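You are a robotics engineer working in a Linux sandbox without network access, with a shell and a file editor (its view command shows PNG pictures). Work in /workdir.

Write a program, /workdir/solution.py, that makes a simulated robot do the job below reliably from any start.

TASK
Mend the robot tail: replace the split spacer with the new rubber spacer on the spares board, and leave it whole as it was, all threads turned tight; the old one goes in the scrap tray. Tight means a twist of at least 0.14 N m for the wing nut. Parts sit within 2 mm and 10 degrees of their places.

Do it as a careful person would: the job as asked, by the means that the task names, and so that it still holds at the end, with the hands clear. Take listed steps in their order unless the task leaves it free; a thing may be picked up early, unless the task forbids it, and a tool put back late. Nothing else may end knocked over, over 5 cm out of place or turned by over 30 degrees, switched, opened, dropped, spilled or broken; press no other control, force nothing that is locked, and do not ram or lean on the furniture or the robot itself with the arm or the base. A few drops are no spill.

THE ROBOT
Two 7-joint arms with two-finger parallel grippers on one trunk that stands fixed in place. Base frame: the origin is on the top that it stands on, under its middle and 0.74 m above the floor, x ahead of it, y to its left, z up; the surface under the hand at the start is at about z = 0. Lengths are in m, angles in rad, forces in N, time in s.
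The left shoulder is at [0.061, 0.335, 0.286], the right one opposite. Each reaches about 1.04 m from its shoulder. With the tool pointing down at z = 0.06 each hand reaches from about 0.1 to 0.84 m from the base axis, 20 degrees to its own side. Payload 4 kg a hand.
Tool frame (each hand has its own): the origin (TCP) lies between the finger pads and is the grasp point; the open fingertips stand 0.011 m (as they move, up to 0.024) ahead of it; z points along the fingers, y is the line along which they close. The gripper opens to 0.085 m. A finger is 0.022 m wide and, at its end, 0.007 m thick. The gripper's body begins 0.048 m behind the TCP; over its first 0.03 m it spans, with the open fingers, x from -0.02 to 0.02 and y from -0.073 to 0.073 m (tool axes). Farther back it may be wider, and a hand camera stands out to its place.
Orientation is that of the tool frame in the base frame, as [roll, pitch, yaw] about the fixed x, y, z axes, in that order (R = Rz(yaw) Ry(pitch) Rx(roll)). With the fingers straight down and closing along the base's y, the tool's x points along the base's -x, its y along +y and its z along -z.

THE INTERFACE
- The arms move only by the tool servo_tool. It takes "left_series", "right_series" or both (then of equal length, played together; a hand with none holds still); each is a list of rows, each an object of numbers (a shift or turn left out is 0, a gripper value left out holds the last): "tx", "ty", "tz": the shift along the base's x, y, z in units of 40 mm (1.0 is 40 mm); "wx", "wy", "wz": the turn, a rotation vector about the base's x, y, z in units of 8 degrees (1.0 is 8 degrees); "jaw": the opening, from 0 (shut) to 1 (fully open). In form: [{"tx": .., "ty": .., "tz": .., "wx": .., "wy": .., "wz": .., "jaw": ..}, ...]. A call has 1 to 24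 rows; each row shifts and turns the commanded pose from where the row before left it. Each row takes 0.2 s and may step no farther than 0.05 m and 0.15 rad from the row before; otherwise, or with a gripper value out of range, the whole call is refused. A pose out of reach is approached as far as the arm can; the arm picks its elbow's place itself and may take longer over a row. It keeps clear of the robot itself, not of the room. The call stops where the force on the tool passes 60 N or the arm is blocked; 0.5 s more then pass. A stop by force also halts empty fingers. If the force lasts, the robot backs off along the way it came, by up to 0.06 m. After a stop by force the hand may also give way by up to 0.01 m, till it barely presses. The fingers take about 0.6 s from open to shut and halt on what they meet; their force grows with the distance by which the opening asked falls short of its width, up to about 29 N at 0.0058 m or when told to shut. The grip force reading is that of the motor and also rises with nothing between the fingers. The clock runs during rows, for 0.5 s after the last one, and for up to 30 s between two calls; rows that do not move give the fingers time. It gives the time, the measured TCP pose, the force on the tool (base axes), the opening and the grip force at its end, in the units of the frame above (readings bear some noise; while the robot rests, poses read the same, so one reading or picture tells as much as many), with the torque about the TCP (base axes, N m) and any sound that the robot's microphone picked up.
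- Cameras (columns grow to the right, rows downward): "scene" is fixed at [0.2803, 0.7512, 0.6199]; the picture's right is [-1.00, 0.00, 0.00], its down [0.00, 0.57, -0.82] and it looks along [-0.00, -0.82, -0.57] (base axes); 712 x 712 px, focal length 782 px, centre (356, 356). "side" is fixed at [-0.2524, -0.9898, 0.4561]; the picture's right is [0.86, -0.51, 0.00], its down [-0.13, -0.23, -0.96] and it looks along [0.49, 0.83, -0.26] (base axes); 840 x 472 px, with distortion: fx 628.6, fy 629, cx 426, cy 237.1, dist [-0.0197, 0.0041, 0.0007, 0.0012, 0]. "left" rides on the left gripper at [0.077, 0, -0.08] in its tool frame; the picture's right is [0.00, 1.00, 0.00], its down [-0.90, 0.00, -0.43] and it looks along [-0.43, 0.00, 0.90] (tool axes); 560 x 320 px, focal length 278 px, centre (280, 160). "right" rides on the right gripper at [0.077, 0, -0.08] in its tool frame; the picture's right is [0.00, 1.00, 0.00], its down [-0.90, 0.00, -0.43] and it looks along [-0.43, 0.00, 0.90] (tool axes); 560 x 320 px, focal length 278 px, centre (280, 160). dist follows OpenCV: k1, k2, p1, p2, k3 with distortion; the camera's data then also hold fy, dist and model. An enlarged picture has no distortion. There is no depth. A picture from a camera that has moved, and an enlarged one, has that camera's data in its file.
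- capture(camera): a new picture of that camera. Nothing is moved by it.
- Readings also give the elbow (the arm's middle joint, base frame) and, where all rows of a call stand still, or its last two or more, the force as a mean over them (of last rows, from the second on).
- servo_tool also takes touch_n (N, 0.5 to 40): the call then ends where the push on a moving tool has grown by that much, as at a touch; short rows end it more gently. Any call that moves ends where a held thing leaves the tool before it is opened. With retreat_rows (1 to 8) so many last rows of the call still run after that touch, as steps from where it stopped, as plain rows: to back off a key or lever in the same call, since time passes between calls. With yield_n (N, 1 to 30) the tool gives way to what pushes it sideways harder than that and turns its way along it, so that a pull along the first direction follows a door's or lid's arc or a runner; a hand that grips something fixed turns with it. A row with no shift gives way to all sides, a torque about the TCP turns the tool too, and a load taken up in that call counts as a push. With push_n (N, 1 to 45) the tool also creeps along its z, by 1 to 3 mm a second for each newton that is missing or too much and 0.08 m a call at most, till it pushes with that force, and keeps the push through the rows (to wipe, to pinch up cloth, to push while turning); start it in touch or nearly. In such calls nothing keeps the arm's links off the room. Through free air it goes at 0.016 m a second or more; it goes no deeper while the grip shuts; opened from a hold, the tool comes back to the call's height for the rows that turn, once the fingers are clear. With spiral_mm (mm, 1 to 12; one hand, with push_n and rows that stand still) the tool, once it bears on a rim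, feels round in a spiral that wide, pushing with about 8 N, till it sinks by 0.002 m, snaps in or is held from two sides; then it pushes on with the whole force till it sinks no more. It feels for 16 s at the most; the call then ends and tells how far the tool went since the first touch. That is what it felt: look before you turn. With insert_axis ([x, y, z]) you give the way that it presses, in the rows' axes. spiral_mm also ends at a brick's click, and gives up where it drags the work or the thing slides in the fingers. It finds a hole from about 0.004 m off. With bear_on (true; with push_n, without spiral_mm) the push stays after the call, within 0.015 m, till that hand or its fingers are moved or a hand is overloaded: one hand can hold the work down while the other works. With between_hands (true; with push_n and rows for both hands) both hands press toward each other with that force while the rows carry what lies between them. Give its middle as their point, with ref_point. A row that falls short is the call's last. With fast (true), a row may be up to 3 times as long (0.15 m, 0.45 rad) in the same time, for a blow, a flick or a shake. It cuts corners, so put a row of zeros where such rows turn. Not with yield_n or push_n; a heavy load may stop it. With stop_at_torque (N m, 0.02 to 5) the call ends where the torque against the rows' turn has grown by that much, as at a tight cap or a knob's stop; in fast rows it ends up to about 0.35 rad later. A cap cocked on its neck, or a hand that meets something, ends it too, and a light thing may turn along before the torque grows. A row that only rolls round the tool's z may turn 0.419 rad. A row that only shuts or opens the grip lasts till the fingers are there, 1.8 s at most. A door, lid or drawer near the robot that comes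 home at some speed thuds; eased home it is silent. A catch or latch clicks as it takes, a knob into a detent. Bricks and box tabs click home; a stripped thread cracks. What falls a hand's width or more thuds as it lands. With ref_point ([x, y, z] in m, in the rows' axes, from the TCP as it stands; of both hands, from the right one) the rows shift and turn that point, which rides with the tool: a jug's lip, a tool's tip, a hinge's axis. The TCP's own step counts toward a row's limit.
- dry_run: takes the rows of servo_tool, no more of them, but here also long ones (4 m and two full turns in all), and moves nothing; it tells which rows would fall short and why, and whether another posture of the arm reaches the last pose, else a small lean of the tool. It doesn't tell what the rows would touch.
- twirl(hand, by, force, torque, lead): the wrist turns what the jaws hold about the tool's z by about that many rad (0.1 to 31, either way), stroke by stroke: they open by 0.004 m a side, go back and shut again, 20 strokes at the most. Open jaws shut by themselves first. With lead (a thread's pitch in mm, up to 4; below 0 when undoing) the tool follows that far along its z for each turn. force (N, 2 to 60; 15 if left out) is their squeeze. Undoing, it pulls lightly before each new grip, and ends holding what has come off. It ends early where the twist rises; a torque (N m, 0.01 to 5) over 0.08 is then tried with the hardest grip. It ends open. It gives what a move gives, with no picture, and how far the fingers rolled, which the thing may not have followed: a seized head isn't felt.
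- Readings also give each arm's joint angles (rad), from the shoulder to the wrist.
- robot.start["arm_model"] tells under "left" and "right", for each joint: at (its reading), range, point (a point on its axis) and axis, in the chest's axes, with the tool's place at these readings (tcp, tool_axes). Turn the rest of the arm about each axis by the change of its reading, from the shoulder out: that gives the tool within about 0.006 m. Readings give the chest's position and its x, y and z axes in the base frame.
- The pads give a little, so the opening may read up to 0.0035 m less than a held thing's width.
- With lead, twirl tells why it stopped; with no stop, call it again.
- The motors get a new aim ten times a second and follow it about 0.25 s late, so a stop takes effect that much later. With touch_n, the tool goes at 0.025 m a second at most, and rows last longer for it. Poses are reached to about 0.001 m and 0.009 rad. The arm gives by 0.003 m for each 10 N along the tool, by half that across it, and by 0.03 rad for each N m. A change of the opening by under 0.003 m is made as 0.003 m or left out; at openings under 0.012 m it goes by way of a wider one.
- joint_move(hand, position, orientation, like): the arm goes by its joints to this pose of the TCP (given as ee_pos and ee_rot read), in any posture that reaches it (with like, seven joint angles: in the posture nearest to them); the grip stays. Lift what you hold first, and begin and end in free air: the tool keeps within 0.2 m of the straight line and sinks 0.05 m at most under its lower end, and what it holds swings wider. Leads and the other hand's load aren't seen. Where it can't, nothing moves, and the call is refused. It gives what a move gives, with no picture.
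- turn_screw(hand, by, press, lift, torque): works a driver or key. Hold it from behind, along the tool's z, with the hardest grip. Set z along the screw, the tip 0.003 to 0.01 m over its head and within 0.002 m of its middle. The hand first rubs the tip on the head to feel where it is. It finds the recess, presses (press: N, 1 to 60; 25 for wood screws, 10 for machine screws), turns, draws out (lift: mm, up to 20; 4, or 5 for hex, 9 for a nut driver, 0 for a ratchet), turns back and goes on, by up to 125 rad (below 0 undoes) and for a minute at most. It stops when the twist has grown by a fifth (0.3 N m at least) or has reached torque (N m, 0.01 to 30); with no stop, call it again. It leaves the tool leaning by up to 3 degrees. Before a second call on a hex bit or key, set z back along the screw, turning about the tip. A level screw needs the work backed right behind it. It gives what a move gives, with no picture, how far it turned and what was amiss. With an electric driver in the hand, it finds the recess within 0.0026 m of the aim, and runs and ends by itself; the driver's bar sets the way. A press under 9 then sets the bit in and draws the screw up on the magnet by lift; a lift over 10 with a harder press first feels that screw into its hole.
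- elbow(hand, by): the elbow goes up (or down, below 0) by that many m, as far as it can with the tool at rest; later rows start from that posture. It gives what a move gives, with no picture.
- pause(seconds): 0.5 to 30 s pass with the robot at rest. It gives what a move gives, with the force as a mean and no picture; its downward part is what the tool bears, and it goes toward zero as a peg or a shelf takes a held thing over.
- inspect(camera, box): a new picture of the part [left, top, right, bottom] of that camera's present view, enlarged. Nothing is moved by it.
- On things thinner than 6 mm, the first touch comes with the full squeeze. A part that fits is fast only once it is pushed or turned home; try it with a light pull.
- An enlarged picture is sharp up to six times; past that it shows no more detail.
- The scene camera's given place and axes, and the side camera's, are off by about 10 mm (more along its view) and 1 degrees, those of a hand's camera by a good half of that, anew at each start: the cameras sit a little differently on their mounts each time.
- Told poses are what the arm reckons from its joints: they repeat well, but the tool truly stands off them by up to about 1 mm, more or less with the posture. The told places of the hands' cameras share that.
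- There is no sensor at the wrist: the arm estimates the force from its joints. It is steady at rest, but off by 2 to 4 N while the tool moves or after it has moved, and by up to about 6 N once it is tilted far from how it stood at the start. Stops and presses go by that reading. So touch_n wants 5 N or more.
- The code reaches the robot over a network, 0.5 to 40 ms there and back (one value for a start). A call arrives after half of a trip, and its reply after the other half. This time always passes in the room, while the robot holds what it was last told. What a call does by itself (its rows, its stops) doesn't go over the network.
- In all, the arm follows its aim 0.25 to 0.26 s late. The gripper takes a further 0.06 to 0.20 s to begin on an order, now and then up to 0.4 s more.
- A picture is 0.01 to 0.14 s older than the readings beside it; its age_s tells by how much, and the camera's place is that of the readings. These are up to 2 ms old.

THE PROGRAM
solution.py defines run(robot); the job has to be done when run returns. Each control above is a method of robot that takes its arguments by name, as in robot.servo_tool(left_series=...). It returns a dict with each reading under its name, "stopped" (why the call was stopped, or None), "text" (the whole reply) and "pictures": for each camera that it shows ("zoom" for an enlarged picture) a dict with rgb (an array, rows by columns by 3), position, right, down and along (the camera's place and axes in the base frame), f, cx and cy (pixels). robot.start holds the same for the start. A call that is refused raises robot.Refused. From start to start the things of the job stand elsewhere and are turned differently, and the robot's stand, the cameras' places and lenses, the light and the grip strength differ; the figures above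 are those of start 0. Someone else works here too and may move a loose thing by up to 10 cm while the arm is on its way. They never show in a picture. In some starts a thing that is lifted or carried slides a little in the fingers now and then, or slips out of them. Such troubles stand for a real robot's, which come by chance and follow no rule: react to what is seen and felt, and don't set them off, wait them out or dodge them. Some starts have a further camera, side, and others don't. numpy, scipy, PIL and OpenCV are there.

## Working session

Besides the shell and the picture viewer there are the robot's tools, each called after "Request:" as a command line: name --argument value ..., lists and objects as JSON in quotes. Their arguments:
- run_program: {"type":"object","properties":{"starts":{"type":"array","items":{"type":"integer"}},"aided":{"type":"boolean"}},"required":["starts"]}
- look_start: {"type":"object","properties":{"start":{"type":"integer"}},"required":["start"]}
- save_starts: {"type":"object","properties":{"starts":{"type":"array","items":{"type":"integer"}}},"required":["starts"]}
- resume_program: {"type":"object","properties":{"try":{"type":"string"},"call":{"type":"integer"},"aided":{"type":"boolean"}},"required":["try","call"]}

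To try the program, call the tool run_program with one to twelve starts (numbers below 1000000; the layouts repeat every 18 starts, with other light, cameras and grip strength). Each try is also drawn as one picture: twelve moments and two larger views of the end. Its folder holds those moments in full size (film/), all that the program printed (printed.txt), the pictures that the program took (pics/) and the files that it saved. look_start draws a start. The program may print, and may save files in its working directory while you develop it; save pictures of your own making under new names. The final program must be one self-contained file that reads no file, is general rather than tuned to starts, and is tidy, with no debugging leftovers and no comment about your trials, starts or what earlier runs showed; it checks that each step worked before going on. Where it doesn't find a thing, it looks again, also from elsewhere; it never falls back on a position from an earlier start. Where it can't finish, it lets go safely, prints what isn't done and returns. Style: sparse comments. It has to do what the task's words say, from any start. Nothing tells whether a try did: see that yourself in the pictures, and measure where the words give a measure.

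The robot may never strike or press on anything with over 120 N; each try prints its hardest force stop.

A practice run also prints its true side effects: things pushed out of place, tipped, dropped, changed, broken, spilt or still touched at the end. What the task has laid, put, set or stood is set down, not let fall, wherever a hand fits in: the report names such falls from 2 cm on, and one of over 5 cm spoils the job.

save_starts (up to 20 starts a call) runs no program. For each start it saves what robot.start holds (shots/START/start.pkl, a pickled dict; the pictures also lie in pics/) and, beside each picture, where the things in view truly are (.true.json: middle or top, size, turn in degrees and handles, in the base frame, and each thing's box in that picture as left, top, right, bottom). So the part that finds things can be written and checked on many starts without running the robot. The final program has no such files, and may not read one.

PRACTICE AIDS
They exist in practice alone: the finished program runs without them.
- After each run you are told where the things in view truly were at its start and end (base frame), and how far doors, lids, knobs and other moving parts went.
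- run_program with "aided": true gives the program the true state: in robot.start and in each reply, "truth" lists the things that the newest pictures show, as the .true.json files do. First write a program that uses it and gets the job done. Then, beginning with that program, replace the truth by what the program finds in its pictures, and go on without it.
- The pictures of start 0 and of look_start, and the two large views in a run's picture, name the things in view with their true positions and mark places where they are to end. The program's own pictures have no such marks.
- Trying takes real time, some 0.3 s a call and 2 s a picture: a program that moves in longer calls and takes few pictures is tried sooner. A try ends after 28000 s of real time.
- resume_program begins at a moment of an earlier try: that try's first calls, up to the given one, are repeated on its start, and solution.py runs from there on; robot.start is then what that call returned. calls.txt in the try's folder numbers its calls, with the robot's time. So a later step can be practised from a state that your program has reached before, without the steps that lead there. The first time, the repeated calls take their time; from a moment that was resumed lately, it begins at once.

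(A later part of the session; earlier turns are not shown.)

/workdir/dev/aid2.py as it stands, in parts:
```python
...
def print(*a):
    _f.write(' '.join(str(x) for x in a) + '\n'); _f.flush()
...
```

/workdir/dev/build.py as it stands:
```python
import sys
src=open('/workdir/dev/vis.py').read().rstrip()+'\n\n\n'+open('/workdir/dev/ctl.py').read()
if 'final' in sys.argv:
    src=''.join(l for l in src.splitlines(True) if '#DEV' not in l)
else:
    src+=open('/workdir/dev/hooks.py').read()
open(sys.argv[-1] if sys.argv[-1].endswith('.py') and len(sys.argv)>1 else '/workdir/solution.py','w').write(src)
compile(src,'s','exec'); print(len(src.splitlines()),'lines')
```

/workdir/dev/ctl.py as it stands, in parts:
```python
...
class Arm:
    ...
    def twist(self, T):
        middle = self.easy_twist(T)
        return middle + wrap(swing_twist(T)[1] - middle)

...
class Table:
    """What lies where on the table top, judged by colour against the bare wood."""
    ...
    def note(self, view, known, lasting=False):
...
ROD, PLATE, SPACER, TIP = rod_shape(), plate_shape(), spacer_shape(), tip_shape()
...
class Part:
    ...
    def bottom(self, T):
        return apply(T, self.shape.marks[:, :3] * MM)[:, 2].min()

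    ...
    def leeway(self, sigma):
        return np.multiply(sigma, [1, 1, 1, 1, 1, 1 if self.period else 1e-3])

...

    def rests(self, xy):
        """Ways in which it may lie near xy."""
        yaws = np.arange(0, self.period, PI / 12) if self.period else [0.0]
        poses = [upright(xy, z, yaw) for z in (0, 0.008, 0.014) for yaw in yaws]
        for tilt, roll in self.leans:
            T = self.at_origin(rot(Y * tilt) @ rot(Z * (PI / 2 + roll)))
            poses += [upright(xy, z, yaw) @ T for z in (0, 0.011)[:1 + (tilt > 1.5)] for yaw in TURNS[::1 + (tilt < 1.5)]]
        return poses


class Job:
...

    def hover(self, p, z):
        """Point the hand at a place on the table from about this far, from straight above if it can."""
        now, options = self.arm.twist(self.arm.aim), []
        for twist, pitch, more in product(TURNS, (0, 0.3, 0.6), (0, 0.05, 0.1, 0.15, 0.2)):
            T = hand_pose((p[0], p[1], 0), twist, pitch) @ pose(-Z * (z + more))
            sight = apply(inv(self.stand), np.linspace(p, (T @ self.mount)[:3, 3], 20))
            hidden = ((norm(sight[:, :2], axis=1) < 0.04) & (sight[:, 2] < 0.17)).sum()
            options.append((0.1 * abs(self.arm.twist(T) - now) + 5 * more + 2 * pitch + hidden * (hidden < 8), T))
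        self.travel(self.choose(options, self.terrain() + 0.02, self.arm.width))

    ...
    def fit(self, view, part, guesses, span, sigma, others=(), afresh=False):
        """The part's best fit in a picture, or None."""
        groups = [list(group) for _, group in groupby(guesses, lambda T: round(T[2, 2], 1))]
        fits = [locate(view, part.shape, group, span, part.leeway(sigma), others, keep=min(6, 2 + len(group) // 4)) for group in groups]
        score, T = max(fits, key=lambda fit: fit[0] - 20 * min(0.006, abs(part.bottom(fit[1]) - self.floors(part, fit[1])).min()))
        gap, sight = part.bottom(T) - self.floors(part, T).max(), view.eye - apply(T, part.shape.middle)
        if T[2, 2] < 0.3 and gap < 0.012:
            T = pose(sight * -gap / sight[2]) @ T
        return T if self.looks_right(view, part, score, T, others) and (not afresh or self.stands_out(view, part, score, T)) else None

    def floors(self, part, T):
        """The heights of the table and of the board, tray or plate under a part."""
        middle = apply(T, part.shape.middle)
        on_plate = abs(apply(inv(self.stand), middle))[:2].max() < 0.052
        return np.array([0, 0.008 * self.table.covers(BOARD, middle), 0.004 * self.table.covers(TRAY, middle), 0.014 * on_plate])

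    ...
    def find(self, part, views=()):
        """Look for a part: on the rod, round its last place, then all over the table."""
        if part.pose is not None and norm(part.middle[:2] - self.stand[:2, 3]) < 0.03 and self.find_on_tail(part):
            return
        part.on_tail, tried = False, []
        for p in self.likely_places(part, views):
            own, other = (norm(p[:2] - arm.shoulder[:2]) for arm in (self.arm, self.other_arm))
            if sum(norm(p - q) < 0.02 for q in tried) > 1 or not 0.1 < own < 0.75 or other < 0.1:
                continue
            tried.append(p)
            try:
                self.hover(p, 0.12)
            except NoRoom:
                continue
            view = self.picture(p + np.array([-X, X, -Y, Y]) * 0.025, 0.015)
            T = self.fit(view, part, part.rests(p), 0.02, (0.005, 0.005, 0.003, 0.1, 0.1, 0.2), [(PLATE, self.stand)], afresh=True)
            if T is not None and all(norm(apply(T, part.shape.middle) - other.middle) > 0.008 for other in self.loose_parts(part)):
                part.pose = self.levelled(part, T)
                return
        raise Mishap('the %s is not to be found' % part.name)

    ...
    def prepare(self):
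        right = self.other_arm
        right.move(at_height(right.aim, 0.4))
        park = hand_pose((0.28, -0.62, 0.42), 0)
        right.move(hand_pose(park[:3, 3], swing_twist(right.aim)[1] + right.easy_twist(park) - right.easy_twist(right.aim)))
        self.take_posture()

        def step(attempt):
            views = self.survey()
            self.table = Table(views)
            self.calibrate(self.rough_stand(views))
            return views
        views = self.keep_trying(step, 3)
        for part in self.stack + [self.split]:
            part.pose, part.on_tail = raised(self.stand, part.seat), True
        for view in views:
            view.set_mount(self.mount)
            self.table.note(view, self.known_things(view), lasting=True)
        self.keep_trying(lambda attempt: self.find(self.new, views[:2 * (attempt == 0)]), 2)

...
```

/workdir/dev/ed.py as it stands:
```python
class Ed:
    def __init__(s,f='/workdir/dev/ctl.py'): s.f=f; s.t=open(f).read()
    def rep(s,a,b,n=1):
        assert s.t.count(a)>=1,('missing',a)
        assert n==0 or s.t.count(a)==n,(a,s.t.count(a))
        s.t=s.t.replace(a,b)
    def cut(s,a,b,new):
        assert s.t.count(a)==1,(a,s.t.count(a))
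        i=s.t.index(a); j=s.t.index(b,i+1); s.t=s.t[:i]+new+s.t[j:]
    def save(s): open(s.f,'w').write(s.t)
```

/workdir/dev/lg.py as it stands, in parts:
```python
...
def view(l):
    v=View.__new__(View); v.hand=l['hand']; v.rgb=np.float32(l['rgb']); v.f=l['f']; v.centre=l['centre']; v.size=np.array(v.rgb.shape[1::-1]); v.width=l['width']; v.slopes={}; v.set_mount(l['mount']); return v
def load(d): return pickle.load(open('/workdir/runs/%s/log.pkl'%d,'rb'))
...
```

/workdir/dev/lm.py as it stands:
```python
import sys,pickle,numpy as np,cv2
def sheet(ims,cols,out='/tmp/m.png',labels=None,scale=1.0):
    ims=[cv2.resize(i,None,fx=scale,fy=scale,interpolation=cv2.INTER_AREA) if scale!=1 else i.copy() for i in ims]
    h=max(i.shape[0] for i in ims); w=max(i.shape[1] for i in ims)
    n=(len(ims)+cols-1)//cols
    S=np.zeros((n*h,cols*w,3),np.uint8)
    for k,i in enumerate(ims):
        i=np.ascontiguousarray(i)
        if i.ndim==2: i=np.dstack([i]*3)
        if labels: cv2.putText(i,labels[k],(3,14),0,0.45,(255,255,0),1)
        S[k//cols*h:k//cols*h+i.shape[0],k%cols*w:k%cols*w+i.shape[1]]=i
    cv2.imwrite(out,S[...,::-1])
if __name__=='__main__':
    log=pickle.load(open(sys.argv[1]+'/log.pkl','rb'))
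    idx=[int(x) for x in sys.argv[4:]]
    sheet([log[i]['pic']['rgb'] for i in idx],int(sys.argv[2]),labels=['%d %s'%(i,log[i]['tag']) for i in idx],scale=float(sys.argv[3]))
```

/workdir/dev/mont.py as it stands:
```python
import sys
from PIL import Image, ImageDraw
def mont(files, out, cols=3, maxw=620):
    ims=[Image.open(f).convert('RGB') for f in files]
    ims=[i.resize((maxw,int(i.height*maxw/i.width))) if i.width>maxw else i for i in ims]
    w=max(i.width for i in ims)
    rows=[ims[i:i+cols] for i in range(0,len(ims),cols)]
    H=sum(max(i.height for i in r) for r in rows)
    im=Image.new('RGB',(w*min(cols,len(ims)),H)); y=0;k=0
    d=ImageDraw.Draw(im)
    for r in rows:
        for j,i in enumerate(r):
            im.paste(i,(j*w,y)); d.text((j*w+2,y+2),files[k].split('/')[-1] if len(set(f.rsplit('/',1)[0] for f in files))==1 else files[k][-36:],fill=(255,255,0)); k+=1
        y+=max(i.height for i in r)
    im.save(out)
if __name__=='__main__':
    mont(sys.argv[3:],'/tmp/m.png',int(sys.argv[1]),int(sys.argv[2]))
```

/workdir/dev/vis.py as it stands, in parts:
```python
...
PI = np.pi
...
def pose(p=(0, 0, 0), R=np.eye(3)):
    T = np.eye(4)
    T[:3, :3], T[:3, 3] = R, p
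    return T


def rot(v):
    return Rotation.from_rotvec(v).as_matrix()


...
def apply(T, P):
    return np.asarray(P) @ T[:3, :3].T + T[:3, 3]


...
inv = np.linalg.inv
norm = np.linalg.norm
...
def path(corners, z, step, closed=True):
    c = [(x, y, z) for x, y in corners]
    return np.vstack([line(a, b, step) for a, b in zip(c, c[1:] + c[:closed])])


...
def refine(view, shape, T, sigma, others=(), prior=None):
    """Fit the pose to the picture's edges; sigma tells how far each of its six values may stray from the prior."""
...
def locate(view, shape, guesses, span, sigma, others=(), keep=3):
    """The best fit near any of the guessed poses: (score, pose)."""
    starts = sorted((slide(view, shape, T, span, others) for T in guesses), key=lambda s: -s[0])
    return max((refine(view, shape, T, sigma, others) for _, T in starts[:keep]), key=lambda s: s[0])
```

```bash
cd /workdir; python3 dev/mont.py 2 700 runs/025_start5011/sk_007* runs/025_start5011/sk_029* runs/025_start5011/sk_010* runs/025_start5011/sk_008*; cat dev/lg.py
```

```text
import os,pickle,sys,time,glob
os.chdir('/tmp'); sys.path.insert(0,'/workdir'); sys.path.insert(0,'/workdir/dev')
from solution import *
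import solution as S
from lm import sheet
def view(l):
    v=View.__new__(View); v.hand=l['hand']; v.rgb=np.float32(l['rgb']); v.f=l['f']; v.centre=l['centre']; v.size=np.array(v.rgb.shape[1::-1]); v.width=l['width']; v.slopes={}; v.set_mount(l['mount']); return v
def load(d): return pickle.load(open('/workdir/runs/%s/log.pkl'%d,'rb'))
def draw(v,*items):
    im=np.uint8(v.rgb).copy()
    for it in items:
        for u in v.outline(*it)[1]: im[int(round(u[1])),int(round(u[0]))]=(0,255,0)
    return im
```

View /tmp/m.png

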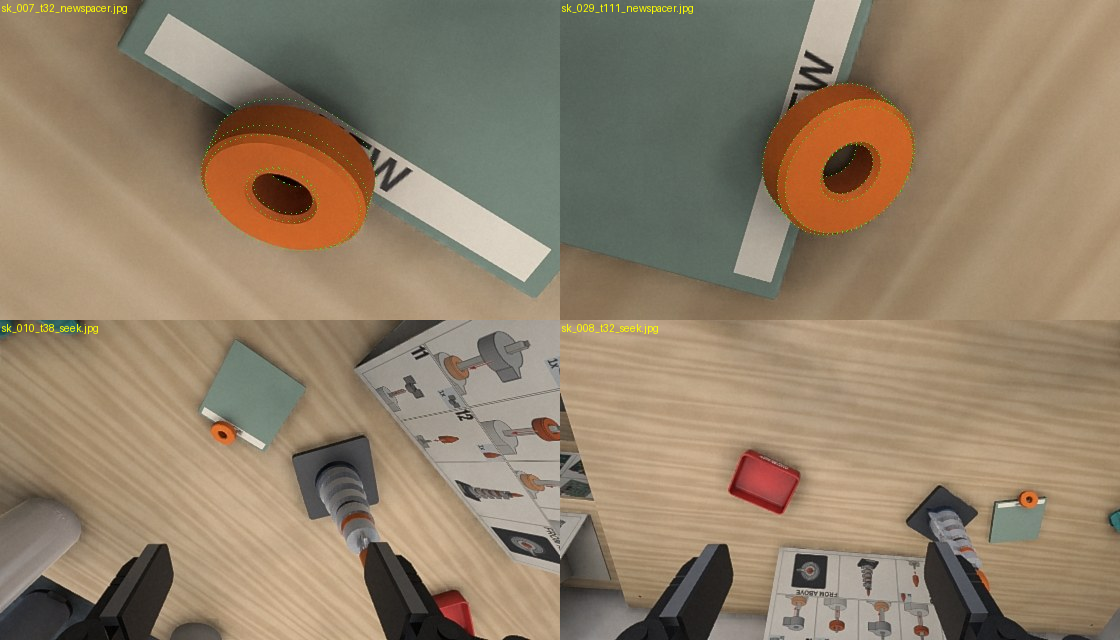

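```bash
cd /workdir; cat dev/t23.py; cat dev/t20.py; grep -h "fit .* False" runs/025_start*/out.txt | awk '{print}' | grep -v "^ *[6-9][0-9] fit new" | head -20; grep -h "fit .* True" runs/025_start*/out.txt | sed -E 's/.*fit (.*) True ([0-9.]+).*/\2 \1/' | sort -n | awk '{k=$2" "$3; n[k]++; if(n[k]<=6) s[k]=s[k]" "$1} END{for(k in s) print k, n[k], s[k]}'
```

```text
from lg import *
class R:
    start=pickle.load(open('/workdir/shots/0/start.pkl','rb')); Refused=KeyError
j=Job(R); P={p.name:p for p in j.parts}
S.note=lambda *a: last.append(a); S.sketch=lambda *a: None
names = {'tip': 'tail tip', 'wing nut': 'wing nut', 'split spacer': 'split spacer'}
k=0; n=0
for d in sorted(glob.glob('/workdir/runs/02[23]_*')):
    L=pickle.load(open(d+'/log.pkl','rb'))
    V=[view(l) for l in L if l['tag']=='seek'][:1]; j.table=Table(V); j.table.note(V[0],[])
    for i,l in enumerate(L):
        if l['tag'] not in P: continue
        p=P[l['tag']]; T=l['items'][0]; v=view(l); j.stand=l['stand']
        off=p.shape.middle+(X*0.0065 if p.period==2*PI else 0)
        c=apply(T,off); name=names.get(p.name,'tail segment' if p.period else 'rubber spacer')
        ts=[t for t in l['truth'] or [] if t['name']==name and 'centre' in t and norm(c-t['centre'])<0.03]
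        if c[2]>0.035 or not ts or v.hand[2,3]<0.11: continue
        t=ts[0]; k+=1
        if k%2!=int(sys.argv[1]) or d[-4:] in('2001','2003') and k%8>1: continue
        last=[]; t0=time.time(); n+=1
        T=j.fit(v,p,p.rests(np.array(t['centre'])+np.array([0.004,-0.003,0])),0.02,(0.005,0.005,0.003,0.1,0.1,0.2),[(PLATE,j.stand)],afresh=True)
        tl=None if T is None else np.degrees(np.arccos(T[2,2]*.99999)); tt=min(t['tilt'],180-t['tilt']) if p.disc else t['tilt']
        if T is None or abs(tl-tt)>12 or norm(apply(T,off)-t['centre'])>0.004:
            print(d[-4:],int(l['t']),p.name,'true tilt',t['tilt'],'->',np.round(last[-1][1:],2) if T is None and len(last)>1 else None if T is None else (int(tl),((apply(T,off)-t['centre'])*1000).round(1).tolist()),'%.2f'%last[0][3],'%.1fs'%(time.time()-t0),flush=True)
print(n,'tested')
from lg import *
class R:
    start=pickle.load(open('/workdir/shots/0/start.pkl','rb')); Refused=KeyError
j=Job(R); P={p.name:p for p in j.parts}
S.note=lambda *a: last.append(a); S.sketch=lambda *a: None
names = {'tip': 'tail tip', 'wing nut': 'wing nut', 'split spacer': 'split spacer'}
n=[0,0]
for d in sorted(glob.glob('/workdir/runs/02[023]_*')):
    L=pickle.load(open(d+'/log.pkl','rb'))
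    j.table=Table([view(l) for l in L if l['tag']=='seek'][:1])
    for i,l in enumerate(L):
        if l['tag'] not in P: continue
        p=P[l['tag']]; T=l['items'][0]; v=view(l); last=[]
        c=apply(T,p.shape.middle+(X*0.0065 if p.period==2*PI else 0))
        if c[2]>0.04: continue
        name=names.get(p.name,'tail segment' if p.period else 'rubber spacer')
        ts=[t for t in l['truth'] or [] if t['name']==name and 'centre' in t]
        err=min([norm(c-t['centre']) for t in ts]+[1])
        _,_,_,w,off=matches(v,p.shape,T,2.5,[(PLATE,l['stand'])]); sc=float((w*np.exp(-(off/1.2)**2)).mean()) if len(off)>20 else 0
        S._S['truth']=None
        if not j.looks_right(v,p,sc,T): continue
        last=[]; ok=j.stands_out(v,p,sc,T); n[int(err<0.012)]+=1
        if ok!=(err<0.012): print(d[-13:],int(l['t']),p.name,'err %.3f sc %.2f'%(err,sc),'accepted' if ok else 'rejected',last, int(np.degrees(np.arccos(T[2,2]*.9999))))
print(n)
   33 fit new spacer False 0.3721 0.9316 [0.3661,0.2316,0.0068] [-24.3443,-3.956] -88.33 
   33 fit new spacer False 0.3582 0.9393 [0.3657,0.2318,0.0061] [-24.655,-4.5541] -88.06 
  494 fit second segment False 0.0142 0 [0.4157,-0.1578,0.0007] [0.2516,-0.0361] -104.2 
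  569 fit top segment False 0.0146 0 [0.2651,-0.0279,0.0007] [-0.2339,-0.0725] -87.22 
split spacer 36  0.6409 0.649 0.6492 0.6596 0.6618 0.6634
new spacer 50  0.5742 0.5913 0.6018 0.6201 0.6231 0.6308
top segment 73  0.6094 0.6282 0.6546 0.6584 0.6623 0.663
wing nut 372  0.3841 0.4217 0.4272 0.4775 0.4848 0.4916
top spacer 82  0.5749 0.6058 0.6081 0.6099 0.6164 0.6277
second segment 73  0.558 0.5585 0.587 0.5945 0.6068 0.6115
tip  81  0.7168 0.718 0.7338 0.7432 0.7473 0.7487
```

```bash
cd /workdir; cat > dev/t26.py <<'EOF'
from lg import *
class R:
    start=pickle.load(open('/workdir/shots/0/start.pkl','rb')); Refused=KeyError
j=Job(R); P={p.name:p for p in j.parts}
S.note=lambda *a: last.append(a); S.sketch=lambda *a: None
sig=(0.005,0.005,0.003,0.1,0.1,0.2)
for d in sorted(glob.glob('/workdir/runs/02[145]_*'))[int(sys.argv[1])::2]:
    L=pickle.load(open(d+'/log.pkl','rb'))
    V=[view(l) for l in L if l['tag']=='seek'][:1]; j.table=Table(V); j.table.note(V[0],[])
    n=0
    for a,l in zip(L,L[1:]):
        if l['tag'] not in P or a['tag']!='seek' : continue
        p=P[l['tag']]; T0=l['items'][0]; v=view(l); j.stand=l['stand']; n+=1
        if n>4: break
        last=[]; t0=time.time()
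        c=apply(T0,p.shape.middle)
        j.fit(v,p,p.rests(c+np.array([0.003,-0.002,0])),0.02,sig,[(PLATE,j.stand)],afresh=True)
        sc=last[0][3]
        T=S._last
        eye=(v.eye-apply(T,p.shape.middle)); eye/=norm(eye)
        s1,T1=refine(v,p.shape,T,p.leeway(sig),[(PLATE,j.stand)])
        M=pose(apply(T,p.shape.middle))
        G=[M@pose(eye*dz,rot(r))@inv(M)@T for dz,r in [(0.004,Z*0),(-0.004,Z*0)]+[(0,a*ax) for a in(-0.12,0.12) for ax in (X,Y)]]
        s2,T2=locate(v,p.shape,G,0.003,p.leeway(sig),[(PLATE,j.stand)],keep=6)
        print(d[-13:],int(l['t']),p.name,'tilt %3d'%np.degrees(np.arccos(T[2,2]*.99999)),last[0][2],'%.2f %.2f %.2f'%(sc,s1,s2),'<<<' if s2>sc+0.08 else '',flush=True)
EOF
sed -i 's/^S.note=lambda \*a: last.append(a); S.sketch=lambda \*a: None/S.note=lambda *a: last.append(a); S.sketch=lambda v,tag,*it: setattr(S,"_last",it[0][1])/' dev/t26.py
cd dev; (OMP_NUM_THREADS=1 timeout 550 python3 t26.py 0 > /tmp/a0.txt 2>&1 &  OMP_NUM_THREADS=1 timeout 550 python3 t26.py 1 > /tmp/a1.txt 2>&1; wait); cat /tmp/a0.txt /tmp/a1.txt | grep -E "<<<|False|Error|rror" ; cat /tmp/a0.txt /tmp/a1.txt | wc -l
```

```text
FileNotFoundError: [Errno 2] No such file or directory: '/workdir/runs/021_start3/log.pkl'
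024_start1005 117 tip tilt  86 False 0.25 0.10 0.17 
024_start1005 209 tip tilt  88 False 0.29 0.16 0.16 
024_start2006 382 wing nut tilt 176 False 0.26 0.24 0.25 
024_start2008 31 new spacer tilt  23 True 0.57 0.57 0.81 <<<
024_start2008 347 wing nut tilt   6 True 0.50 0.51 0.65 <<<
024_start3001 356 top segment tilt  20 False 0.20 0.19 0.22 
024_start3004 340 top segment tilt  89 False 0.42 0.44 0.66 <<<
37
```

```bash
cd /workdir/dev; sed -i "s#02\[145\]_\*#02[345]_*#" t26.py; (OMP_NUM_THREADS=1 timeout 570 python3 t26.py 0 > /tmp/a0.txt 2>&1 &  OMP_NUM_THREADS=1 timeout 570 python3 t26.py 1 > /tmp/a1.txt 2>&1; wait); cat /tmp/a0.txt /tmp/a1.txt | grep -E "<<<|False|Error|rror" | sort; cat /tmp/a0.txt /tmp/a1.txt | wc -l
```

```text
023_start2005 317 wing nut tilt  88 False 0.33 0.35 0.46 <<<
023_start2006 389 wing nut tilt  90 False 0.01 0.01 0.01 
023_start3001 347 top segment tilt  25 False 0.12 0.12 0.15 
023_start3002 375 top segment tilt  91 False 0.30 0.31 0.34 
024_start1005 117 tip tilt  86 False 0.25 0.10 0.17 
024_start1005 209 tip tilt  88 False 0.29 0.16 0.16 
024_start2005 320 wing nut tilt   4 False 0.23 0.23 0.23 
024_start2005 330 wing nut tilt 115 False 0.30 0.31 0.32 
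024_start2006 382 wing nut tilt 176 False 0.26 0.24 0.25 
024_start2007 325 wing nut tilt 125 True 0.47 0.59 0.59 <<<
024_start2007 488 wing nut tilt   1 True 0.47 0.49 0.57 <<<
024_start2008 31 new spacer tilt  23 True 0.57 0.57 0.81 <<<
024_start2008 347 wing nut tilt   6 True 0.50 0.51 0.65 <<<
024_start2009 364 wing nut tilt  91 False 0.27 0.27 0.35 
024_start3001 356 top segment tilt  20 False 0.20 0.19 0.22 
024_start3003 350 top segment tilt  90 True 0.67 0.81 0.82 <<<
024_start3004 340 top segment tilt  89 False 0.42 0.44 0.66 <<<
025_start5011 32 new spacer tilt  25 False 0.37 0.37 0.82 <<<
025_start5011 60 new spacer tilt  97 False 0.45 0.46 0.46 
111
```

```bash
cd /workdir; cp dev/ctl.py dev/ctl_025.py; cat > /tmp/e.py <<'EOF'
import sys; sys.path.insert(0,'/workdir/dev')
from ed import Ed
e=Ed()
e.rep('''        score, T = max(fits, key=lambda fit: fit[0] - 20 * min(0.006, abs(part.bottom(fit[1]) - self.floors(part, fit[1])).min()))
''','''        worth = lambda fit: fit[0] - 20 * min(0.006, abs(part.bottom(fit[1]) - self.floors(part, fit[1])).min())
        score, T = max(fits, key=worth)
        if afresh:
            score, T = max((score, T), locate(view, part.shape, part.poses_near(T, view.eye), 0.003, part.leeway(sigma), others, keep=6), key=worth)
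''')
e.rep('''    def rests(self, xy):''','''    def poses_near(self, T, eye):
        """T a little nearer to the eye, farther from it, and tilted to four sides."""
        middle = apply(T, self.shape.middle)
        sight = (eye - middle) / norm(eye - middle)
        changes = [pose(d * sight) for d in (-0.004, 0.004)] + [pose(R=rot(a * axis)) for a in (-0.12, 0.12) for axis in (X, Y)]
        return [pose(middle) @ change @ pose(-middle) @ T for change in changes]

    def rests(self, xy):''')
e.rep('''    def hover(self, p, z):
        """Point the hand at a place on the table from about this far, from straight above if it can."""''','''    def hover(self, p, z, turn=0.0):
        """Point the hand at a place on the table from about this far, from straight above if it can, turning it by about so much."""''')
e.rep('''0.1 * abs(self.arm.twist(T) - now) + 5 * more''','''0.1 * abs(abs(self.arm.twist(T) - now) - turn) + 5 * more''')
e.rep('''            if sum(norm(p - q) < 0.02 for q in tried) > 1 or not''','''            looks = sum(norm(p - q) < 0.02 for q in tried)
            if looks > 1 or not''')
e.rep('''                self.hover(p, 0.12)''','''                self.hover(p, 0.12, looks * PI / 2)''')
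e.rep('''views[:2 * (attempt == 0)]), 2)''','''views[:2 * (attempt == 0)]), 3)''')
e.save()
EOF
python3 /tmp/e.py; python3 dev/build.py; cd dev; (OMP_NUM_THREADS=1 timeout 560 python3 t23.py 0 > /tmp/a0.txt 2>&1 &  OMP_NUM_THREADS=1 timeout 560 python3 t23.py 1 > /tmp/a1.txt 2>&1; wait); cat /tmp/a0.txt /tmp/a1.txt | head -50
```

```text
1707 lines
2007 547 wing nut true tilt 90 -> (90, [-3.6, 1.8, -0.1]) 0.43 3.0s
69 tested
2004 792 wing nut true tilt 90 -> (91, [2.5, -1.3, 3.4]) 0.55 3.1s
2005 328 wing nut true tilt 26 -> (7, [1.5, 1.2, 1.4]) 0.56 3.1s
2007 505 wing nut true tilt 90 -> (168, [-0.1, -0.2, 2.1]) 0.34 2.8s
70 tested
```

```bash
cd /workdir; grep -H "=== DROP" runs/02[34]_start[12]*/out.txt | grep -E ", 0\.0[4-9][0-9]*\]" | cut -c1-160; grep -c RECOVERED runs/024_*/out.txt; grep -h "GIVE UP" runs/024_*/out.txt
```

```text
runs/024_start1005/out.txt:0
runs/024_start1006/out.txt:1
runs/024_start1007/out.txt:4
runs/024_start2005/out.txt:4
runs/024_start2006/out.txt:2
runs/024_start2007/out.txt:4
runs/024_start2008/out.txt:4
runs/024_start2009/out.txt:0
runs/024_start3001/out.txt:5
runs/024_start3003/out.txt:5
runs/024_start3004/out.txt:5
runs/024_start4002/out.txt:2
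  287 GIVE UP Mishap('the tip is not to be found')
  454 GIVE UP NoRoom('no clear pose is in reach')
  815 GIVE UP Mishap('the tip is not to be found')
 2122 GIVE UP Mishap('the wing nut is not to be found')
  466 GIVE UP NoRoom('no clear pose is in reach')
  494 GIVE UP NoRoom('no clear pose is in reach')
```

Request:
run_program --starts '[1005,1006,1007,1008,1009,2006,2009,2010,3005,4002]' --aided true

```text
start 1005: the program ran to its end; ended at 558 s after 466 calls; force stops 0; side effects: none; picture: runs/026_start1005/film.png
truly, at the start (base frame, m): tail stand middle [0.417, -0.102, 0.088], turned -148.0 degrees; tail segment middle [0.412, -0.106, 0.036], turned -148.0 degrees; rubber spacer middle [0.417, -0.102, 0.049], turned -148.0 degrees; tail segment middle [0.412, -0.106, 0.062], turned -148.0 degrees; rubber spacer middle [0.417, -0.102, 0.075], turned -148.0 degrees; tail segment middle [0.412, -0.106, 0.088], turned -148.0 degrees; rubber spacer middle [0.414, 0.175, 0.01], turned 161.0 degrees; tail segment middle [0.412, -0.106, 0.113], turned -148.0 degrees; rubber spacer middle [0.417, -0.102, 0.126], turned -148.0 degrees; tail segment middle [0.412, -0.106, 0.139], turned -148.0 degrees; wing nut middle [0.417, -0.102, 0.157], turned -148.0 degrees; tail tip middle [0.417, -0.102, 0.184], turned -148.0 degrees; split spacer middle [0.417, -0.102, 0.101], turned -148.0 degrees; scrap tray top [0.422, -0.298, 0.004], turned -122.0 degrees; scrap tray middle [0.422, -0.298, 0.015], turned -122.0 degrees; tail leaflet middle [0.611, 0.001, 0.133], turned -90.0 degrees
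truly, at the end (base frame, m): tail stand middle [0.417, -0.102, 0.088], turned -148.0 degrees; tail segment middle [0.412, -0.106, 0.036], turned -148.0 degrees; rubber spacer middle [0.417, -0.102, 0.049], turned -148.0 degrees; tail segment middle [0.412, -0.106, 0.062], turned -148.0 degrees; rubber spacer middle [0.417, -0.102, 0.075], turned -148.0 degrees; tail segment middle [0.412, -0.106, 0.088], turned -148.0 degrees; rubber spacer middle [0.414, 0.175, 0.01], turned 161.0 degrees; tail segment middle [0.412, -0.106, 0.113], turned -148.0 degrees; rubber spacer middle [0.417, -0.102, 0.126], turned -148.0 degrees; tail segment middle [0.412, -0.106, 0.139], turned -148.0 degrees; wing nut middle [0.417, -0.102, 0.157], turned -148.0 degrees; tail tip middle [0.512, -0.045, 0.009], turned 11.0 degrees; split spacer middle [0.417, -0.102, 0.101], turned -148.0 degrees; scrap tray top [0.422, -0.298, 0.004], turned -122.0 degrees; spares board middle [0.377, 0.235, 0.004], turned -94.0 degrees
Stopped: no clear pose is in reach. Not done: drop; drop; drop.

start 1006: the program ran to its end; ended at 1059 s after 983 calls; force stops 0; side effects: none; picture: runs/026_start1006/film.png
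truly, at the start (base frame, m): tail stand middle [0.283, -0.094, 0.088], turned -74.0 degrees; tail segment middle [0.284, -0.101, 0.036], turned -74.0 degrees; rubber spacer middle [0.283, -0.094, 0.049], turned -74.0 degrees; tail segment middle [0.284, -0.101, 0.062], turned -74.0 degrees; rubber spacer middle [0.283, -0.094, 0.075], turned -74.0 degrees; tail segment middle [0.284, -0.101, 0.088], turned -74.0 degrees; rubber spacer middle [0.227, 0.18, 0.013], turned 173.0 degrees; tail segment middle [0.284, -0.101, 0.113], turned -74.0 degrees; rubber spacer middle [0.283, -0.094, 0.126], turned -74.0 degrees; tail segment middle [0.285, -0.101, 0.139], turned -74.0 degrees; wing nut middle [0.283, -0.094, 0.157], turned -74.0 degrees; tail tip middle [0.283, -0.094, 0.184], turned -74.0 degrees; split spacer middle [0.283, -0.094, 0.101], turned -74.0 degrees; scrap tray top [0.273, -0.315, 0.004], turned -124.0 degrees; tail leaflet middle [0.483, -0.078, 0.133], turned -91.0 degrees; scrap tray middle [0.273, -0.315, 0.015], turned -124.0 degrees
truly, at the end (base frame, m): tail stand middle [0.283, -0.094, 0.088], turned -74.0 degrees; tail segment middle [0.284, -0.101, 0.036], turned -74.0 degrees; rubber spacer middle [0.283, -0.094, 0.049], turned -74.0 degrees; tail segment middle [0.284, -0.101, 0.062], turned -74.0 degrees; rubber spacer middle [0.283, -0.094, 0.075], turned -74.0 degrees; tail segment middle [0.284, -0.101, 0.088], turned -74.0 degrees; rubber spacer middle [0.227, 0.18, 0.013], turned 173.0 degrees; tail segment middle [0.284, -0.101, 0.113], turned -74.0 degrees; rubber spacer middle [0.283, -0.094, 0.126], turned -74.0 degrees; tail segment middle [0.285, -0.101, 0.139], turned -74.0 degrees; wing nut middle [0.283, -0.094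, 0.157], turned -74.0 degrees; tail tip middle [-0.176, -0.103, 0.009], turned 100.0 degrees; split spacer middle [0.283, -0.094, 0.101], turned -74.0 degrees; tail leaflet middle [0.483, -0.078, 0.133], turned -91.0 degrees; scrap tray middle [0.273, -0.315, 0.015], turned -124.0 degrees; spares board middle [0.222, 0.124, 0.004], turned -60.0 degrees
Stopped: the tip is not to be found. Not done: drop; drop.

start 1007: the program ran to its end; ended at 678 s after 652 calls; force stops 0; side effects: none; picture: runs/026_start1007/film.png
truly, at the start (base frame, m): tail stand middle [0.333, 0.057, 0.088], turned -71.0 degrees; tail segment middle [0.335, 0.051, 0.036], turned -71.0 degrees; rubber spacer middle [0.333, 0.057, 0.049], turned -71.0 degrees; tail segment middle [0.335, 0.051, 0.062], turned -71.0 degrees; rubber spacer middle [0.333, 0.057, 0.075], turned -71.0 degrees; tail segment middle [0.335, 0.051, 0.088], turned -71.0 degrees; rubber spacer middle [0.39, 0.317, 0.013], turned -120.0 degrees; tail segment middle [0.335, 0.051, 0.113], turned -71.0 degrees; rubber spacer middle [0.333, 0.057, 0.126], turned -71.0 degrees; tail segment middle [0.335, 0.051, 0.139], turned -71.0 degrees; wing nut middle [0.333, 0.057, 0.157], turned -71.0 degrees; tail tip middle [0.333, 0.057, 0.184], turned -71.0 degrees; split spacer middle [0.333, 0.057, 0.101], turned -71.0 degrees; scrap tray top [0.3, -0.151, 0.004], turned -91.0 degrees; spares board middle [0.373, 0.278, 0.004], turned -86.0 degrees; scrap tray middle [0.3, -0.151, 0.015], turned -91.0 degrees
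truly, at the end (base frame, m): tail stand middle [0.333, 0.057, 0.088], turned -71.0 degrees; tail segment middle [0.335, 0.051, 0.036], turned -71.0 degrees; rubber spacer middle [0.333, 0.057, 0.049], turned -71.0 degrees; tail segment middle [0.335, 0.051, 0.062], turned -71.0 degrees; rubber spacer middle [0.333, 0.057, 0.075], turned -71.0 degrees; tail segment middle [0.335, 0.051, 0.088], turned -71.0 degrees; rubber spacer middle [0.39, 0.317, 0.013], turned -120.0 degrees; tail segment middle [0.335, 0.051, 0.113], turned -71.0 degrees; rubber spacer middle [0.333, 0.057, 0.126], turned -71.0 degrees; tail segment middle [0.335, 0.051, 0.139], turned -71.0 degrees; wing nut middle [0.333, 0.057, 0.157], turned -71.0 degrees; tail tip middle [0.201, 0.028, 0.017], turned -129.0 degrees; split spacer middle [0.333, 0.057, 0.101], turned -71.0 degrees; scrap tray middle [0.3, -0.151, 0.015], turned -91.0 degrees; spares board middle [0.373, 0.278, 0.004], turned -86.0 degrees; tail leaflet middle [0.585, 0.03, 0.133], turned -90.0 degrees

start 1008: the program ran to its end; ended at 602 s after 486 calls; force stops 0; side effects: none; picture: runs/026_start1008/film.png
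truly, at the start (base frame, m): tail stand middle [0.342, -0.006, 0.088], turned -72.0 degrees; tail segment middle [0.345, -0.012, 0.036], turned -72.0 degrees; rubber spacer middle [0.342, -0.006, 0.049], turned -72.0 degrees; tail segment middle [0.345, -0.012, 0.062], turned -72.0 degrees; rubber spacer middle [0.342, -0.006, 0.075], turned -72.0 degrees; tail segment middle [0.345, -0.012, 0.088], turned -72.0 degrees; rubber spacer middle [0.309, 0.318, 0.011], turned 131.0 degrees; tail segment middle [0.345, -0.012, 0.113], turned -72.0 degrees; rubber spacer middle [0.342, -0.006, 0.126], turned -72.0 degrees; tail segment middle [0.345, -0.012, 0.139], turned -72.0 degrees; wing nut middle [0.342, -0.006, 0.157], turned -72.0 degrees; tail tip middle [0.342, -0.006, 0.184], turned -72.0 degrees; split spacer middle [0.342, -0.006, 0.101], turned -72.0 degrees; scrap tray top [0.34, -0.218, 0.004], turned -103.0 degrees; tail leaflet middle [0.545, 0.08, 0.133], turned -86.0 degrees; spares board middle [0.36, 0.278, 0.004], turned -95.0 degrees
truly, at the end (base frame, m): tail stand middle [0.342, -0.006, 0.088], turned -72.0 degrees; tail segment middle [0.345, -0.012, 0.036], turned -72.0 degrees; rubber spacer middle [0.342, -0.006, 0.049], turned -72.0 degrees; tail segment middle [0.345, -0.012, 0.062], turned -72.0 degrees; rubber spacer middle [0.342, -0.006, 0.075], turned -72.0 degrees; tail segment middle [0.345, -0.012, 0.088], turned -72.0 degrees; rubber spacer middle [0.309, 0.318, 0.011], turned 131.0 degrees; tail segment middle [0.345, -0.012, 0.113], turned -72.0 degrees; rubber spacer middle [0.342, -0.006, 0.126], turned -72.0 degrees; tail segment middle [0.345, -0.012, 0.139], turned -72.0 degrees; wing nut middle [0.342, -0.006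, 0.157], turned -72.0 degrees; tail tip middle [0.42, 0.014, 0.009], turned -76.0 degrees; split spacer middle [0.342, -0.006, 0.101], turned -72.0 degrees; spares board middle [0.36, 0.278, 0.004], turned -95.0 degrees; tail leaflet middle [0.545, 0.08, 0.133], turned -86.0 degrees
Stopped: no clear pose is in reach. Not done: drop; drop.

start 1009: the program ran to its end; ended at 387 s after 347 calls; force stops 0; side effects: none; picture: runs/026_start1009/film.png
truly, at the start (base frame, m): tail stand middle [0.211, -0.051, 0.088], turned -71.0 degrees; tail segment middle [0.213, -0.057, 0.036], turned -71.0 degrees; tail segment middle [0.213, -0.057, 0.062], turned -71.0 degrees; rubber spacer middle [0.211, -0.051, 0.075], turned -71.0 degrees; tail segment middle [0.213, -0.057, 0.088], turned -71.0 degrees; rubber spacer middle [0.213, 0.305, 0.013], turned -55.0 degrees; tail segment middle [0.213, -0.057, 0.113], turned -71.0 degrees; rubber spacer middle [0.211, -0.051, 0.126], turned -71.0 degrees; tail segment middle [0.213, -0.058, 0.139], turned -71.0 degrees; wing nut middle [0.211, -0.051, 0.157], turned -71.0 degrees; tail tip middle [0.211, -0.051, 0.184], turned -71.0 degrees; split spacer middle [0.211, -0.051, 0.101], turned -71.0 degrees; scrap tray top [0.234, -0.218, 0.004], turned -70.0 degrees; tail leaflet middle [0.451, 0.009, 0.133], turned -85.0 degrees; scrap tray middle [0.234, -0.218, 0.015], turned -70.0 degrees; spares board middle [0.237, 0.303, 0.004], turned -64.0 degrees
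truly, at the end (base frame, m): tail stand middle [0.211, -0.051, 0.088], turned -71.0 degrees; tail segment middle [0.213, -0.057, 0.036], turned -71.0 degrees; tail segment middle [0.213, -0.057, 0.062], turned -71.0 degrees; rubber spacer middle [0.211, -0.051, 0.075], turned -71.0 degrees; tail segment middle [0.213, -0.057, 0.088], turned -71.0 degrees; rubber spacer middle [0.213, 0.305, 0.013], turned -55.0 degrees; tail segment middle [0.213, -0.057, 0.113], turned -71.0 degrees; rubber spacer middle [0.211, -0.051, 0.126], turned -71.0 degrees; tail segment middle [0.213, -0.058, 0.139], turned -71.0 degrees; wing nut middle [0.211, -0.051, 0.157], turned -71.0 degrees; tail tip middle [0.391, -0.349, 0.009], turned -64.0 degrees; split spacer middle [0.211, -0.051, 0.101], turned -71.0 degrees; scrap tray top [0.234, -0.218, 0.004], turned -71.0 degrees; tail leaflet middle [0.451, 0.009, 0.133], turned -85.0 degrees; scrap tray middle [0.234, -0.218, 0.015], turned -71.0 degrees; spares board middle [0.237, 0.303, 0.004], turned -64.0 degrees
Stopped: the tip is not to be found. Not done: drop; drop; drop; drop.

start 2006: the program ran to its end; ended at 1142 s after 886 calls; force stops 0; side effects: none; picture: runs/026_start2006/film.png
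truly, at the start (base frame, m): tail stand middle [0.213, -0.139, 0.088], turned -113.0 degrees; tail segment middle [0.21, -0.145, 0.036], turned -113.0 degrees; rubber spacer middle [0.213, -0.139, 0.049], turned -113.0 degrees; tail segment middle [0.21, -0.145, 0.062], turned -113.0 degrees; rubber spacer middle [0.213, -0.139, 0.075], turned -113.0 degrees; tail segment middle [0.21, -0.145, 0.088], turned -113.0 degrees; rubber spacer middle [0.358, 0.27, 0.013], turned 41.0 degrees; tail segment middle [0.21, -0.145, 0.113], turned -113.0 degrees; rubber spacer middle [0.213, -0.139, 0.126], turned -113.0 degrees; tail segment middle [0.21, -0.145, 0.139], turned -113.0 degrees; wing nut middle [0.213, -0.139, 0.157], turned -113.0 degrees; tail tip middle [0.213, -0.139, 0.184], turned -113.0 degrees; split spacer middle [0.213, -0.139, 0.101], turned -113.0 degrees; scrap tray top [0.361, -0.22, 0.004], turned -114.0 degrees; tail leaflet middle [0.596, -0.031, 0.133], turned -83.0 degrees; scrap tray middle [0.361, -0.22, 0.015], turned -114.0 degrees
truly, at the end (base frame, m): tail stand middle [0.213, -0.139, 0.088], turned -113.0 degrees; tail segment middle [0.21, -0.145, 0.036], turned -113.0 degrees; rubber spacer middle [0.213, -0.139, 0.049], turned -113.0 degrees; tail segment middle [0.21, -0.145, 0.062], turned -113.0 degrees; rubber spacer middle [0.213, -0.139, 0.075], turned -113.0 degrees; tail segment middle [0.21, -0.145, 0.088], turned -113.0 degrees; rubber spacer middle [0.358, 0.27, 0.013], turned 41.0 degrees; tail segment middle [0.21, -0.145, 0.113], turned -113.0 degrees; rubber spacer middle [0.213, -0.139, 0.126], turned -113.0 degrees; tail segment middle [0.21, -0.145, 0.139], turned -113.0 degrees; wing nut middle [0.208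, -0.004, 0.008], turned 90.0 degrees; tail tip middle [0.281, -0.03, 0.017], turned -120.0 degrees; split spacer middle [0.213, -0.139, 0.101], turned -113.0 degrees; scrap tray middle [0.361, -0.22, 0.015], turned -114.0 degrees; spares board middle [0.379, 0.238, 0.004], turned -99.0 degrees; tail leaflet middle [0.596, -0.031, 0.133], turned -83.0 degrees

start 2009: the program ran to its end; ended at 941 s after 690 calls; force stops 0; side effects: show tee was pushed out of place; picture: runs/026_start2009/film.png
truly, at the start (base frame, m): tail stand middle [0.292, 0.117, 0.088], turned -93.0 degrees; tail segment middle [0.291, 0.111, 0.036], turned -93.0 degrees; rubber spacer middle [0.292, 0.117, 0.049], turned -93.0 degrees; tail segment middle [0.291, 0.111, 0.062], turned -93.0 degrees; rubber spacer middle [0.292, 0.117, 0.075], turned -93.0 degrees; tail segment middle [0.291, 0.111, 0.088], turned -93.0 degrees; rubber spacer middle [0.349, 0.316, 0.011], turned 60.0 degrees; tail segment middle [0.291, 0.111, 0.113], turned -93.0 degrees; rubber spacer middle [0.292, 0.117, 0.126], turned -93.0 degrees; tail segment middle [0.291, 0.111, 0.139], turned -93.0 degrees; wing nut middle [0.292, 0.117, 0.157], turned -93.0 degrees; tail tip middle [0.292, 0.117, 0.184], turned -93.0 degrees; split spacer middle [0.292, 0.117, 0.101], turned -93.0 degrees; scrap tray top [0.32, -0.117, 0.004], turned -125.0 degrees; tail leaflet middle [0.515, 0.03, 0.133], turned -86.0 degrees; spares board middle [0.291, 0.273, 0.004], turned -104.0 degrees
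truly, at the end (base frame, m): tail stand middle [0.291, 0.117, 0.088], turned -93.0 degrees; tail segment middle [0.291, 0.111, 0.036], turned -93.0 degrees; rubber spacer middle [0.291, 0.117, 0.049], turned -93.0 degrees; tail segment middle [0.291, 0.111, 0.062], turned -93.0 degrees; rubber spacer middle [0.291, 0.117, 0.075], turned -93.0 degrees; tail segment middle [0.291, 0.111, 0.088], turned -93.0 degrees; rubber spacer middle [0.349, 0.317, 0.011], turned 60.0 degrees; tail segment middle [0.291, 0.111, 0.113], turned -93.0 degrees; rubber spacer middle [0.292, 0.117, 0.126], turned -94.0 degrees; tail segment middle [0.291, 0.111, 0.139], turned -94.0 degrees; wing nut middle [0.145, 0.048, 0.008], turned -46.0 degrees; tail tip middle [0.212, 0.008, 0.017], turned -90.0 degrees; split spacer middle [0.291, 0.117, 0.101], turned -93.0 degrees; scrap tray top [0.32, -0.117, 0.004], turned -125.0 degrees; scrap tray middle [0.32, -0.117, 0.015], turned -125.0 degrees; spares board middle [0.292, 0.274, 0.004], turned -104.0 degrees

start 2010: the program ran to its end; ended at 405 s after 1187 calls; force stops 0; side effects: none; picture: runs/026_start2010/film.png
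truly, at the start (base frame, m): tail stand middle [0.276, 0.035, 0.088], turned -127.0 degrees; tail segment middle [0.272, 0.03, 0.036], turned -127.0 degrees; rubber spacer middle [0.276, 0.035, 0.049], turned -127.0 degrees; tail segment middle [0.272, 0.03, 0.062], turned -127.0 degrees; rubber spacer middle [0.276, 0.035, 0.075], turned -127.0 degrees; tail segment middle [0.272, 0.03, 0.088], turned -127.0 degrees; rubber spacer middle [0.3, 0.294, 0.013], turned -78.0 degrees; tail segment middle [0.272, 0.03, 0.113], turned -127.0 degrees; rubber spacer middle [0.276, 0.035, 0.126], turned -127.0 degrees; tail segment middle [0.272, 0.03, 0.139], turned -127.0 degrees; wing nut middle [0.276, 0.035, 0.157], turned -127.0 degrees; tail tip middle [0.276, 0.035, 0.184], turned -127.0 degrees; split spacer middle [0.276, 0.035, 0.101], turned -127.0 degrees; scrap tray top [0.346, -0.18, 0.004], turned -56.0 degrees; tail leaflet middle [0.481, 0.132, 0.133], turned -90.0 degrees; spares board middle [0.265, 0.279, 0.004], turned -112.0 degrees
truly, at the end (base frame, m): tail stand middle [0.276, 0.035, 0.088], turned -126.0 degrees; tail segment middle [0.272, 0.03, 0.036], turned -126.0 degrees; rubber spacer middle [0.276, 0.035, 0.049], turned -126.0 degrees; tail segment middle [0.272, 0.03, 0.062], turned -126.0 degrees; rubber spacer middle [0.276, 0.035, 0.075], turned -126.0 degrees; tail segment middle [0.272, 0.03, 0.088], turned -126.0 degrees; rubber spacer middle [0.3, 0.294, 0.013], turned -78.0 degrees; tail segment middle [0.272, 0.03, 0.113], turned -126.0 degrees; rubber spacer middle [0.276, 0.035, 0.126], turned -126.0 degrees; tail segment middle [0.272, 0.03, 0.139], turned -126.0 degrees; wing nut middle [0.301, -0.009, 0.022], turned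 14.0 degrees; tail tip middle [0.053, 0.053, 0.009], turned 48.0 degrees; split spacer middle [0.276, 0.035, 0.101], turned -126.0 degrees; scrap tray top [0.346, -0.18, 0.004], turned -56.0 degrees; scrap tray middle [0.346, -0.18, 0.015], turned -56.0 degrees
Stopped: the wing nut is not to be found. Not done: drop; drop; drop; drop.
The hand is not clear: the hand fell short of its goal.

start 3005: the program ran to its end; ended at 927 s after 681 calls; force stops 0; side effects: none; picture: runs/026_start3005/film.png
truly, at the start (base frame, m): tail stand middle [0.333, 0.057, 0.088], turned -71.0 degrees; tail segment middle [0.335, 0.051, 0.036], turned -71.0 degrees; rubber spacer middle [0.333, 0.057, 0.049], turned -71.0 degrees; tail segment middle [0.335, 0.051, 0.062], turned -71.0 degrees; rubber spacer middle [0.333, 0.057, 0.075], turned -71.0 degrees; tail segment middle [0.335, 0.051, 0.088], turned -71.0 degrees; rubber spacer middle [0.39, 0.317, 0.013], turned -120.0 degrees; tail segment middle [0.335, 0.051, 0.113], turned -71.0 degrees; rubber spacer middle [0.333, 0.057, 0.126], turned -71.0 degrees; tail segment middle [0.335, 0.051, 0.139], turned -71.0 degrees; wing nut middle [0.333, 0.057, 0.157], turned -71.0 degrees; tail tip middle [0.333, 0.057, 0.184], turned -71.0 degrees; split spacer middle [0.333, 0.057, 0.101], turned -71.0 degrees; scrap tray top [0.3, -0.151, 0.004], turned -91.0 degrees; tail leaflet middle [0.585, 0.03, 0.133], turned -90.0 degrees; scrap tray middle [0.3, -0.151, 0.015], turned -91.0 degrees
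truly, at the end (base frame, m): tail stand middle [0.333, 0.057, 0.088], turned -70.0 degrees; tail segment middle [0.335, 0.05, 0.036], turned -70.0 degrees; rubber spacer middle [0.333, 0.056, 0.049], turned -70.0 degrees; tail segment middle [0.335, 0.05, 0.062], turned -70.0 degrees; rubber spacer middle [0.333, 0.056, 0.075], turned -70.0 degrees; tail segment middle [0.335, 0.05, 0.088], turned -70.0 degrees; rubber spacer middle [0.39, 0.317, 0.013], turned -120.0 degrees; tail segment middle [0.335, 0.05, 0.114], turned -70.0 degrees; rubber spacer middle [0.333, 0.056, 0.127], turned -70.0 degrees; tail segment middle [0.237, -0.034, 0.008], turned 75.0 degrees; wing nut middle [0.408, -0.057, 0.008], turned 32.0 degrees; tail tip middle [0.198, 0.034, 0.017], turned -75.0 degrees; split spacer middle [0.333, 0.056, 0.101], turned -70.0 degrees; scrap tray top [0.3, -0.151, 0.004], turned -91.0 degrees; scrap tray middle [0.3, -0.151, 0.015], turned -91.0 degrees; tail leaflet middle [0.585, 0.03, 0.133], turned -90.0 degrees

start 4002: the program ran to its end; ended at 373 s after 267 calls; force stops 0; side effects: none; picture: runs/026_start4002/film.png
truly, at the start (base frame, m): tail stand middle [0.283, -0.132, 0.088], turned -84.0 degrees; tail segment middle [0.284, -0.138, 0.036], turned -84.0 degrees; rubber spacer middle [0.283, -0.132, 0.049], turned -84.0 degrees; tail segment middle [0.284, -0.138, 0.062], turned -84.0 degrees; rubber spacer middle [0.283, -0.132, 0.075], turned -84.0 degrees; tail segment middle [0.284, -0.138, 0.088], turned -84.0 degrees; rubber spacer middle [0.324, 0.198, 0.013], turned 162.0 degrees; tail segment middle [0.284, -0.138, 0.113], turned -84.0 degrees; rubber spacer middle [0.283, -0.132,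 0.126], turned -84.0 degrees; tail segment middle [0.284, -0.138, 0.139], turned -84.0 degrees; wing nut middle [0.283, -0.132, 0.157], turned -84.0 degrees; tail tip middle [0.283, -0.132, 0.184], turned -84.0 degrees; split spacer middle [0.283, -0.132, 0.101], turned -84.0 degrees; scrap tray top [0.294, -0.354, 0.004], turned -107.0 degrees; tail leaflet middle [0.481, -0.105, 0.133], turned -86.0 degrees; scrap tray middle [0.294, -0.354, 0.015], turned -107.0 degrees
truly, at the end (base frame, m): tail stand middle [0.283, -0.132, 0.088], turned -84.0 degrees; tail segment middle [0.284, -0.138, 0.036], turned -84.0 degrees; rubber spacer middle [0.283, -0.132, 0.049], turned -84.0 degrees; tail segment middle [0.284, -0.138, 0.062], turned -84.0 degrees; rubber spacer middle [0.283, -0.132, 0.075], turned -84.0 degrees; tail segment middle [0.284, -0.138, 0.088], turned -84.0 degrees; rubber spacer middle [0.366, -0.15, 0.005], turned -89.0 degrees; tail segment middle [0.284, -0.138, 0.113], turned -84.0 degrees; rubber spacer middle [0.283, -0.132, 0.126], turned -84.0 degrees; tail segment middle [0.284, -0.138, 0.139], turned -84.0 degrees; wing nut middle [0.283, -0.132, 0.157], turned -84.0 degrees; tail tip middle [0.283, -0.132, 0.184], turned -84.0 degrees; split spacer middle [0.283, -0.132, 0.101], turned -84.0 degrees; scrap tray top [0.294, -0.354, 0.004], turned -107.0 degrees; spares board middle [0.284, 0.152, 0.004], turned -82.0 degrees; tail leaflet middle [0.481, -0.105, 0.133], turned -86.0 degrees
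Stopped: no clear pose is in reach. Not done: drop; drop; drop; drop; drop.
```

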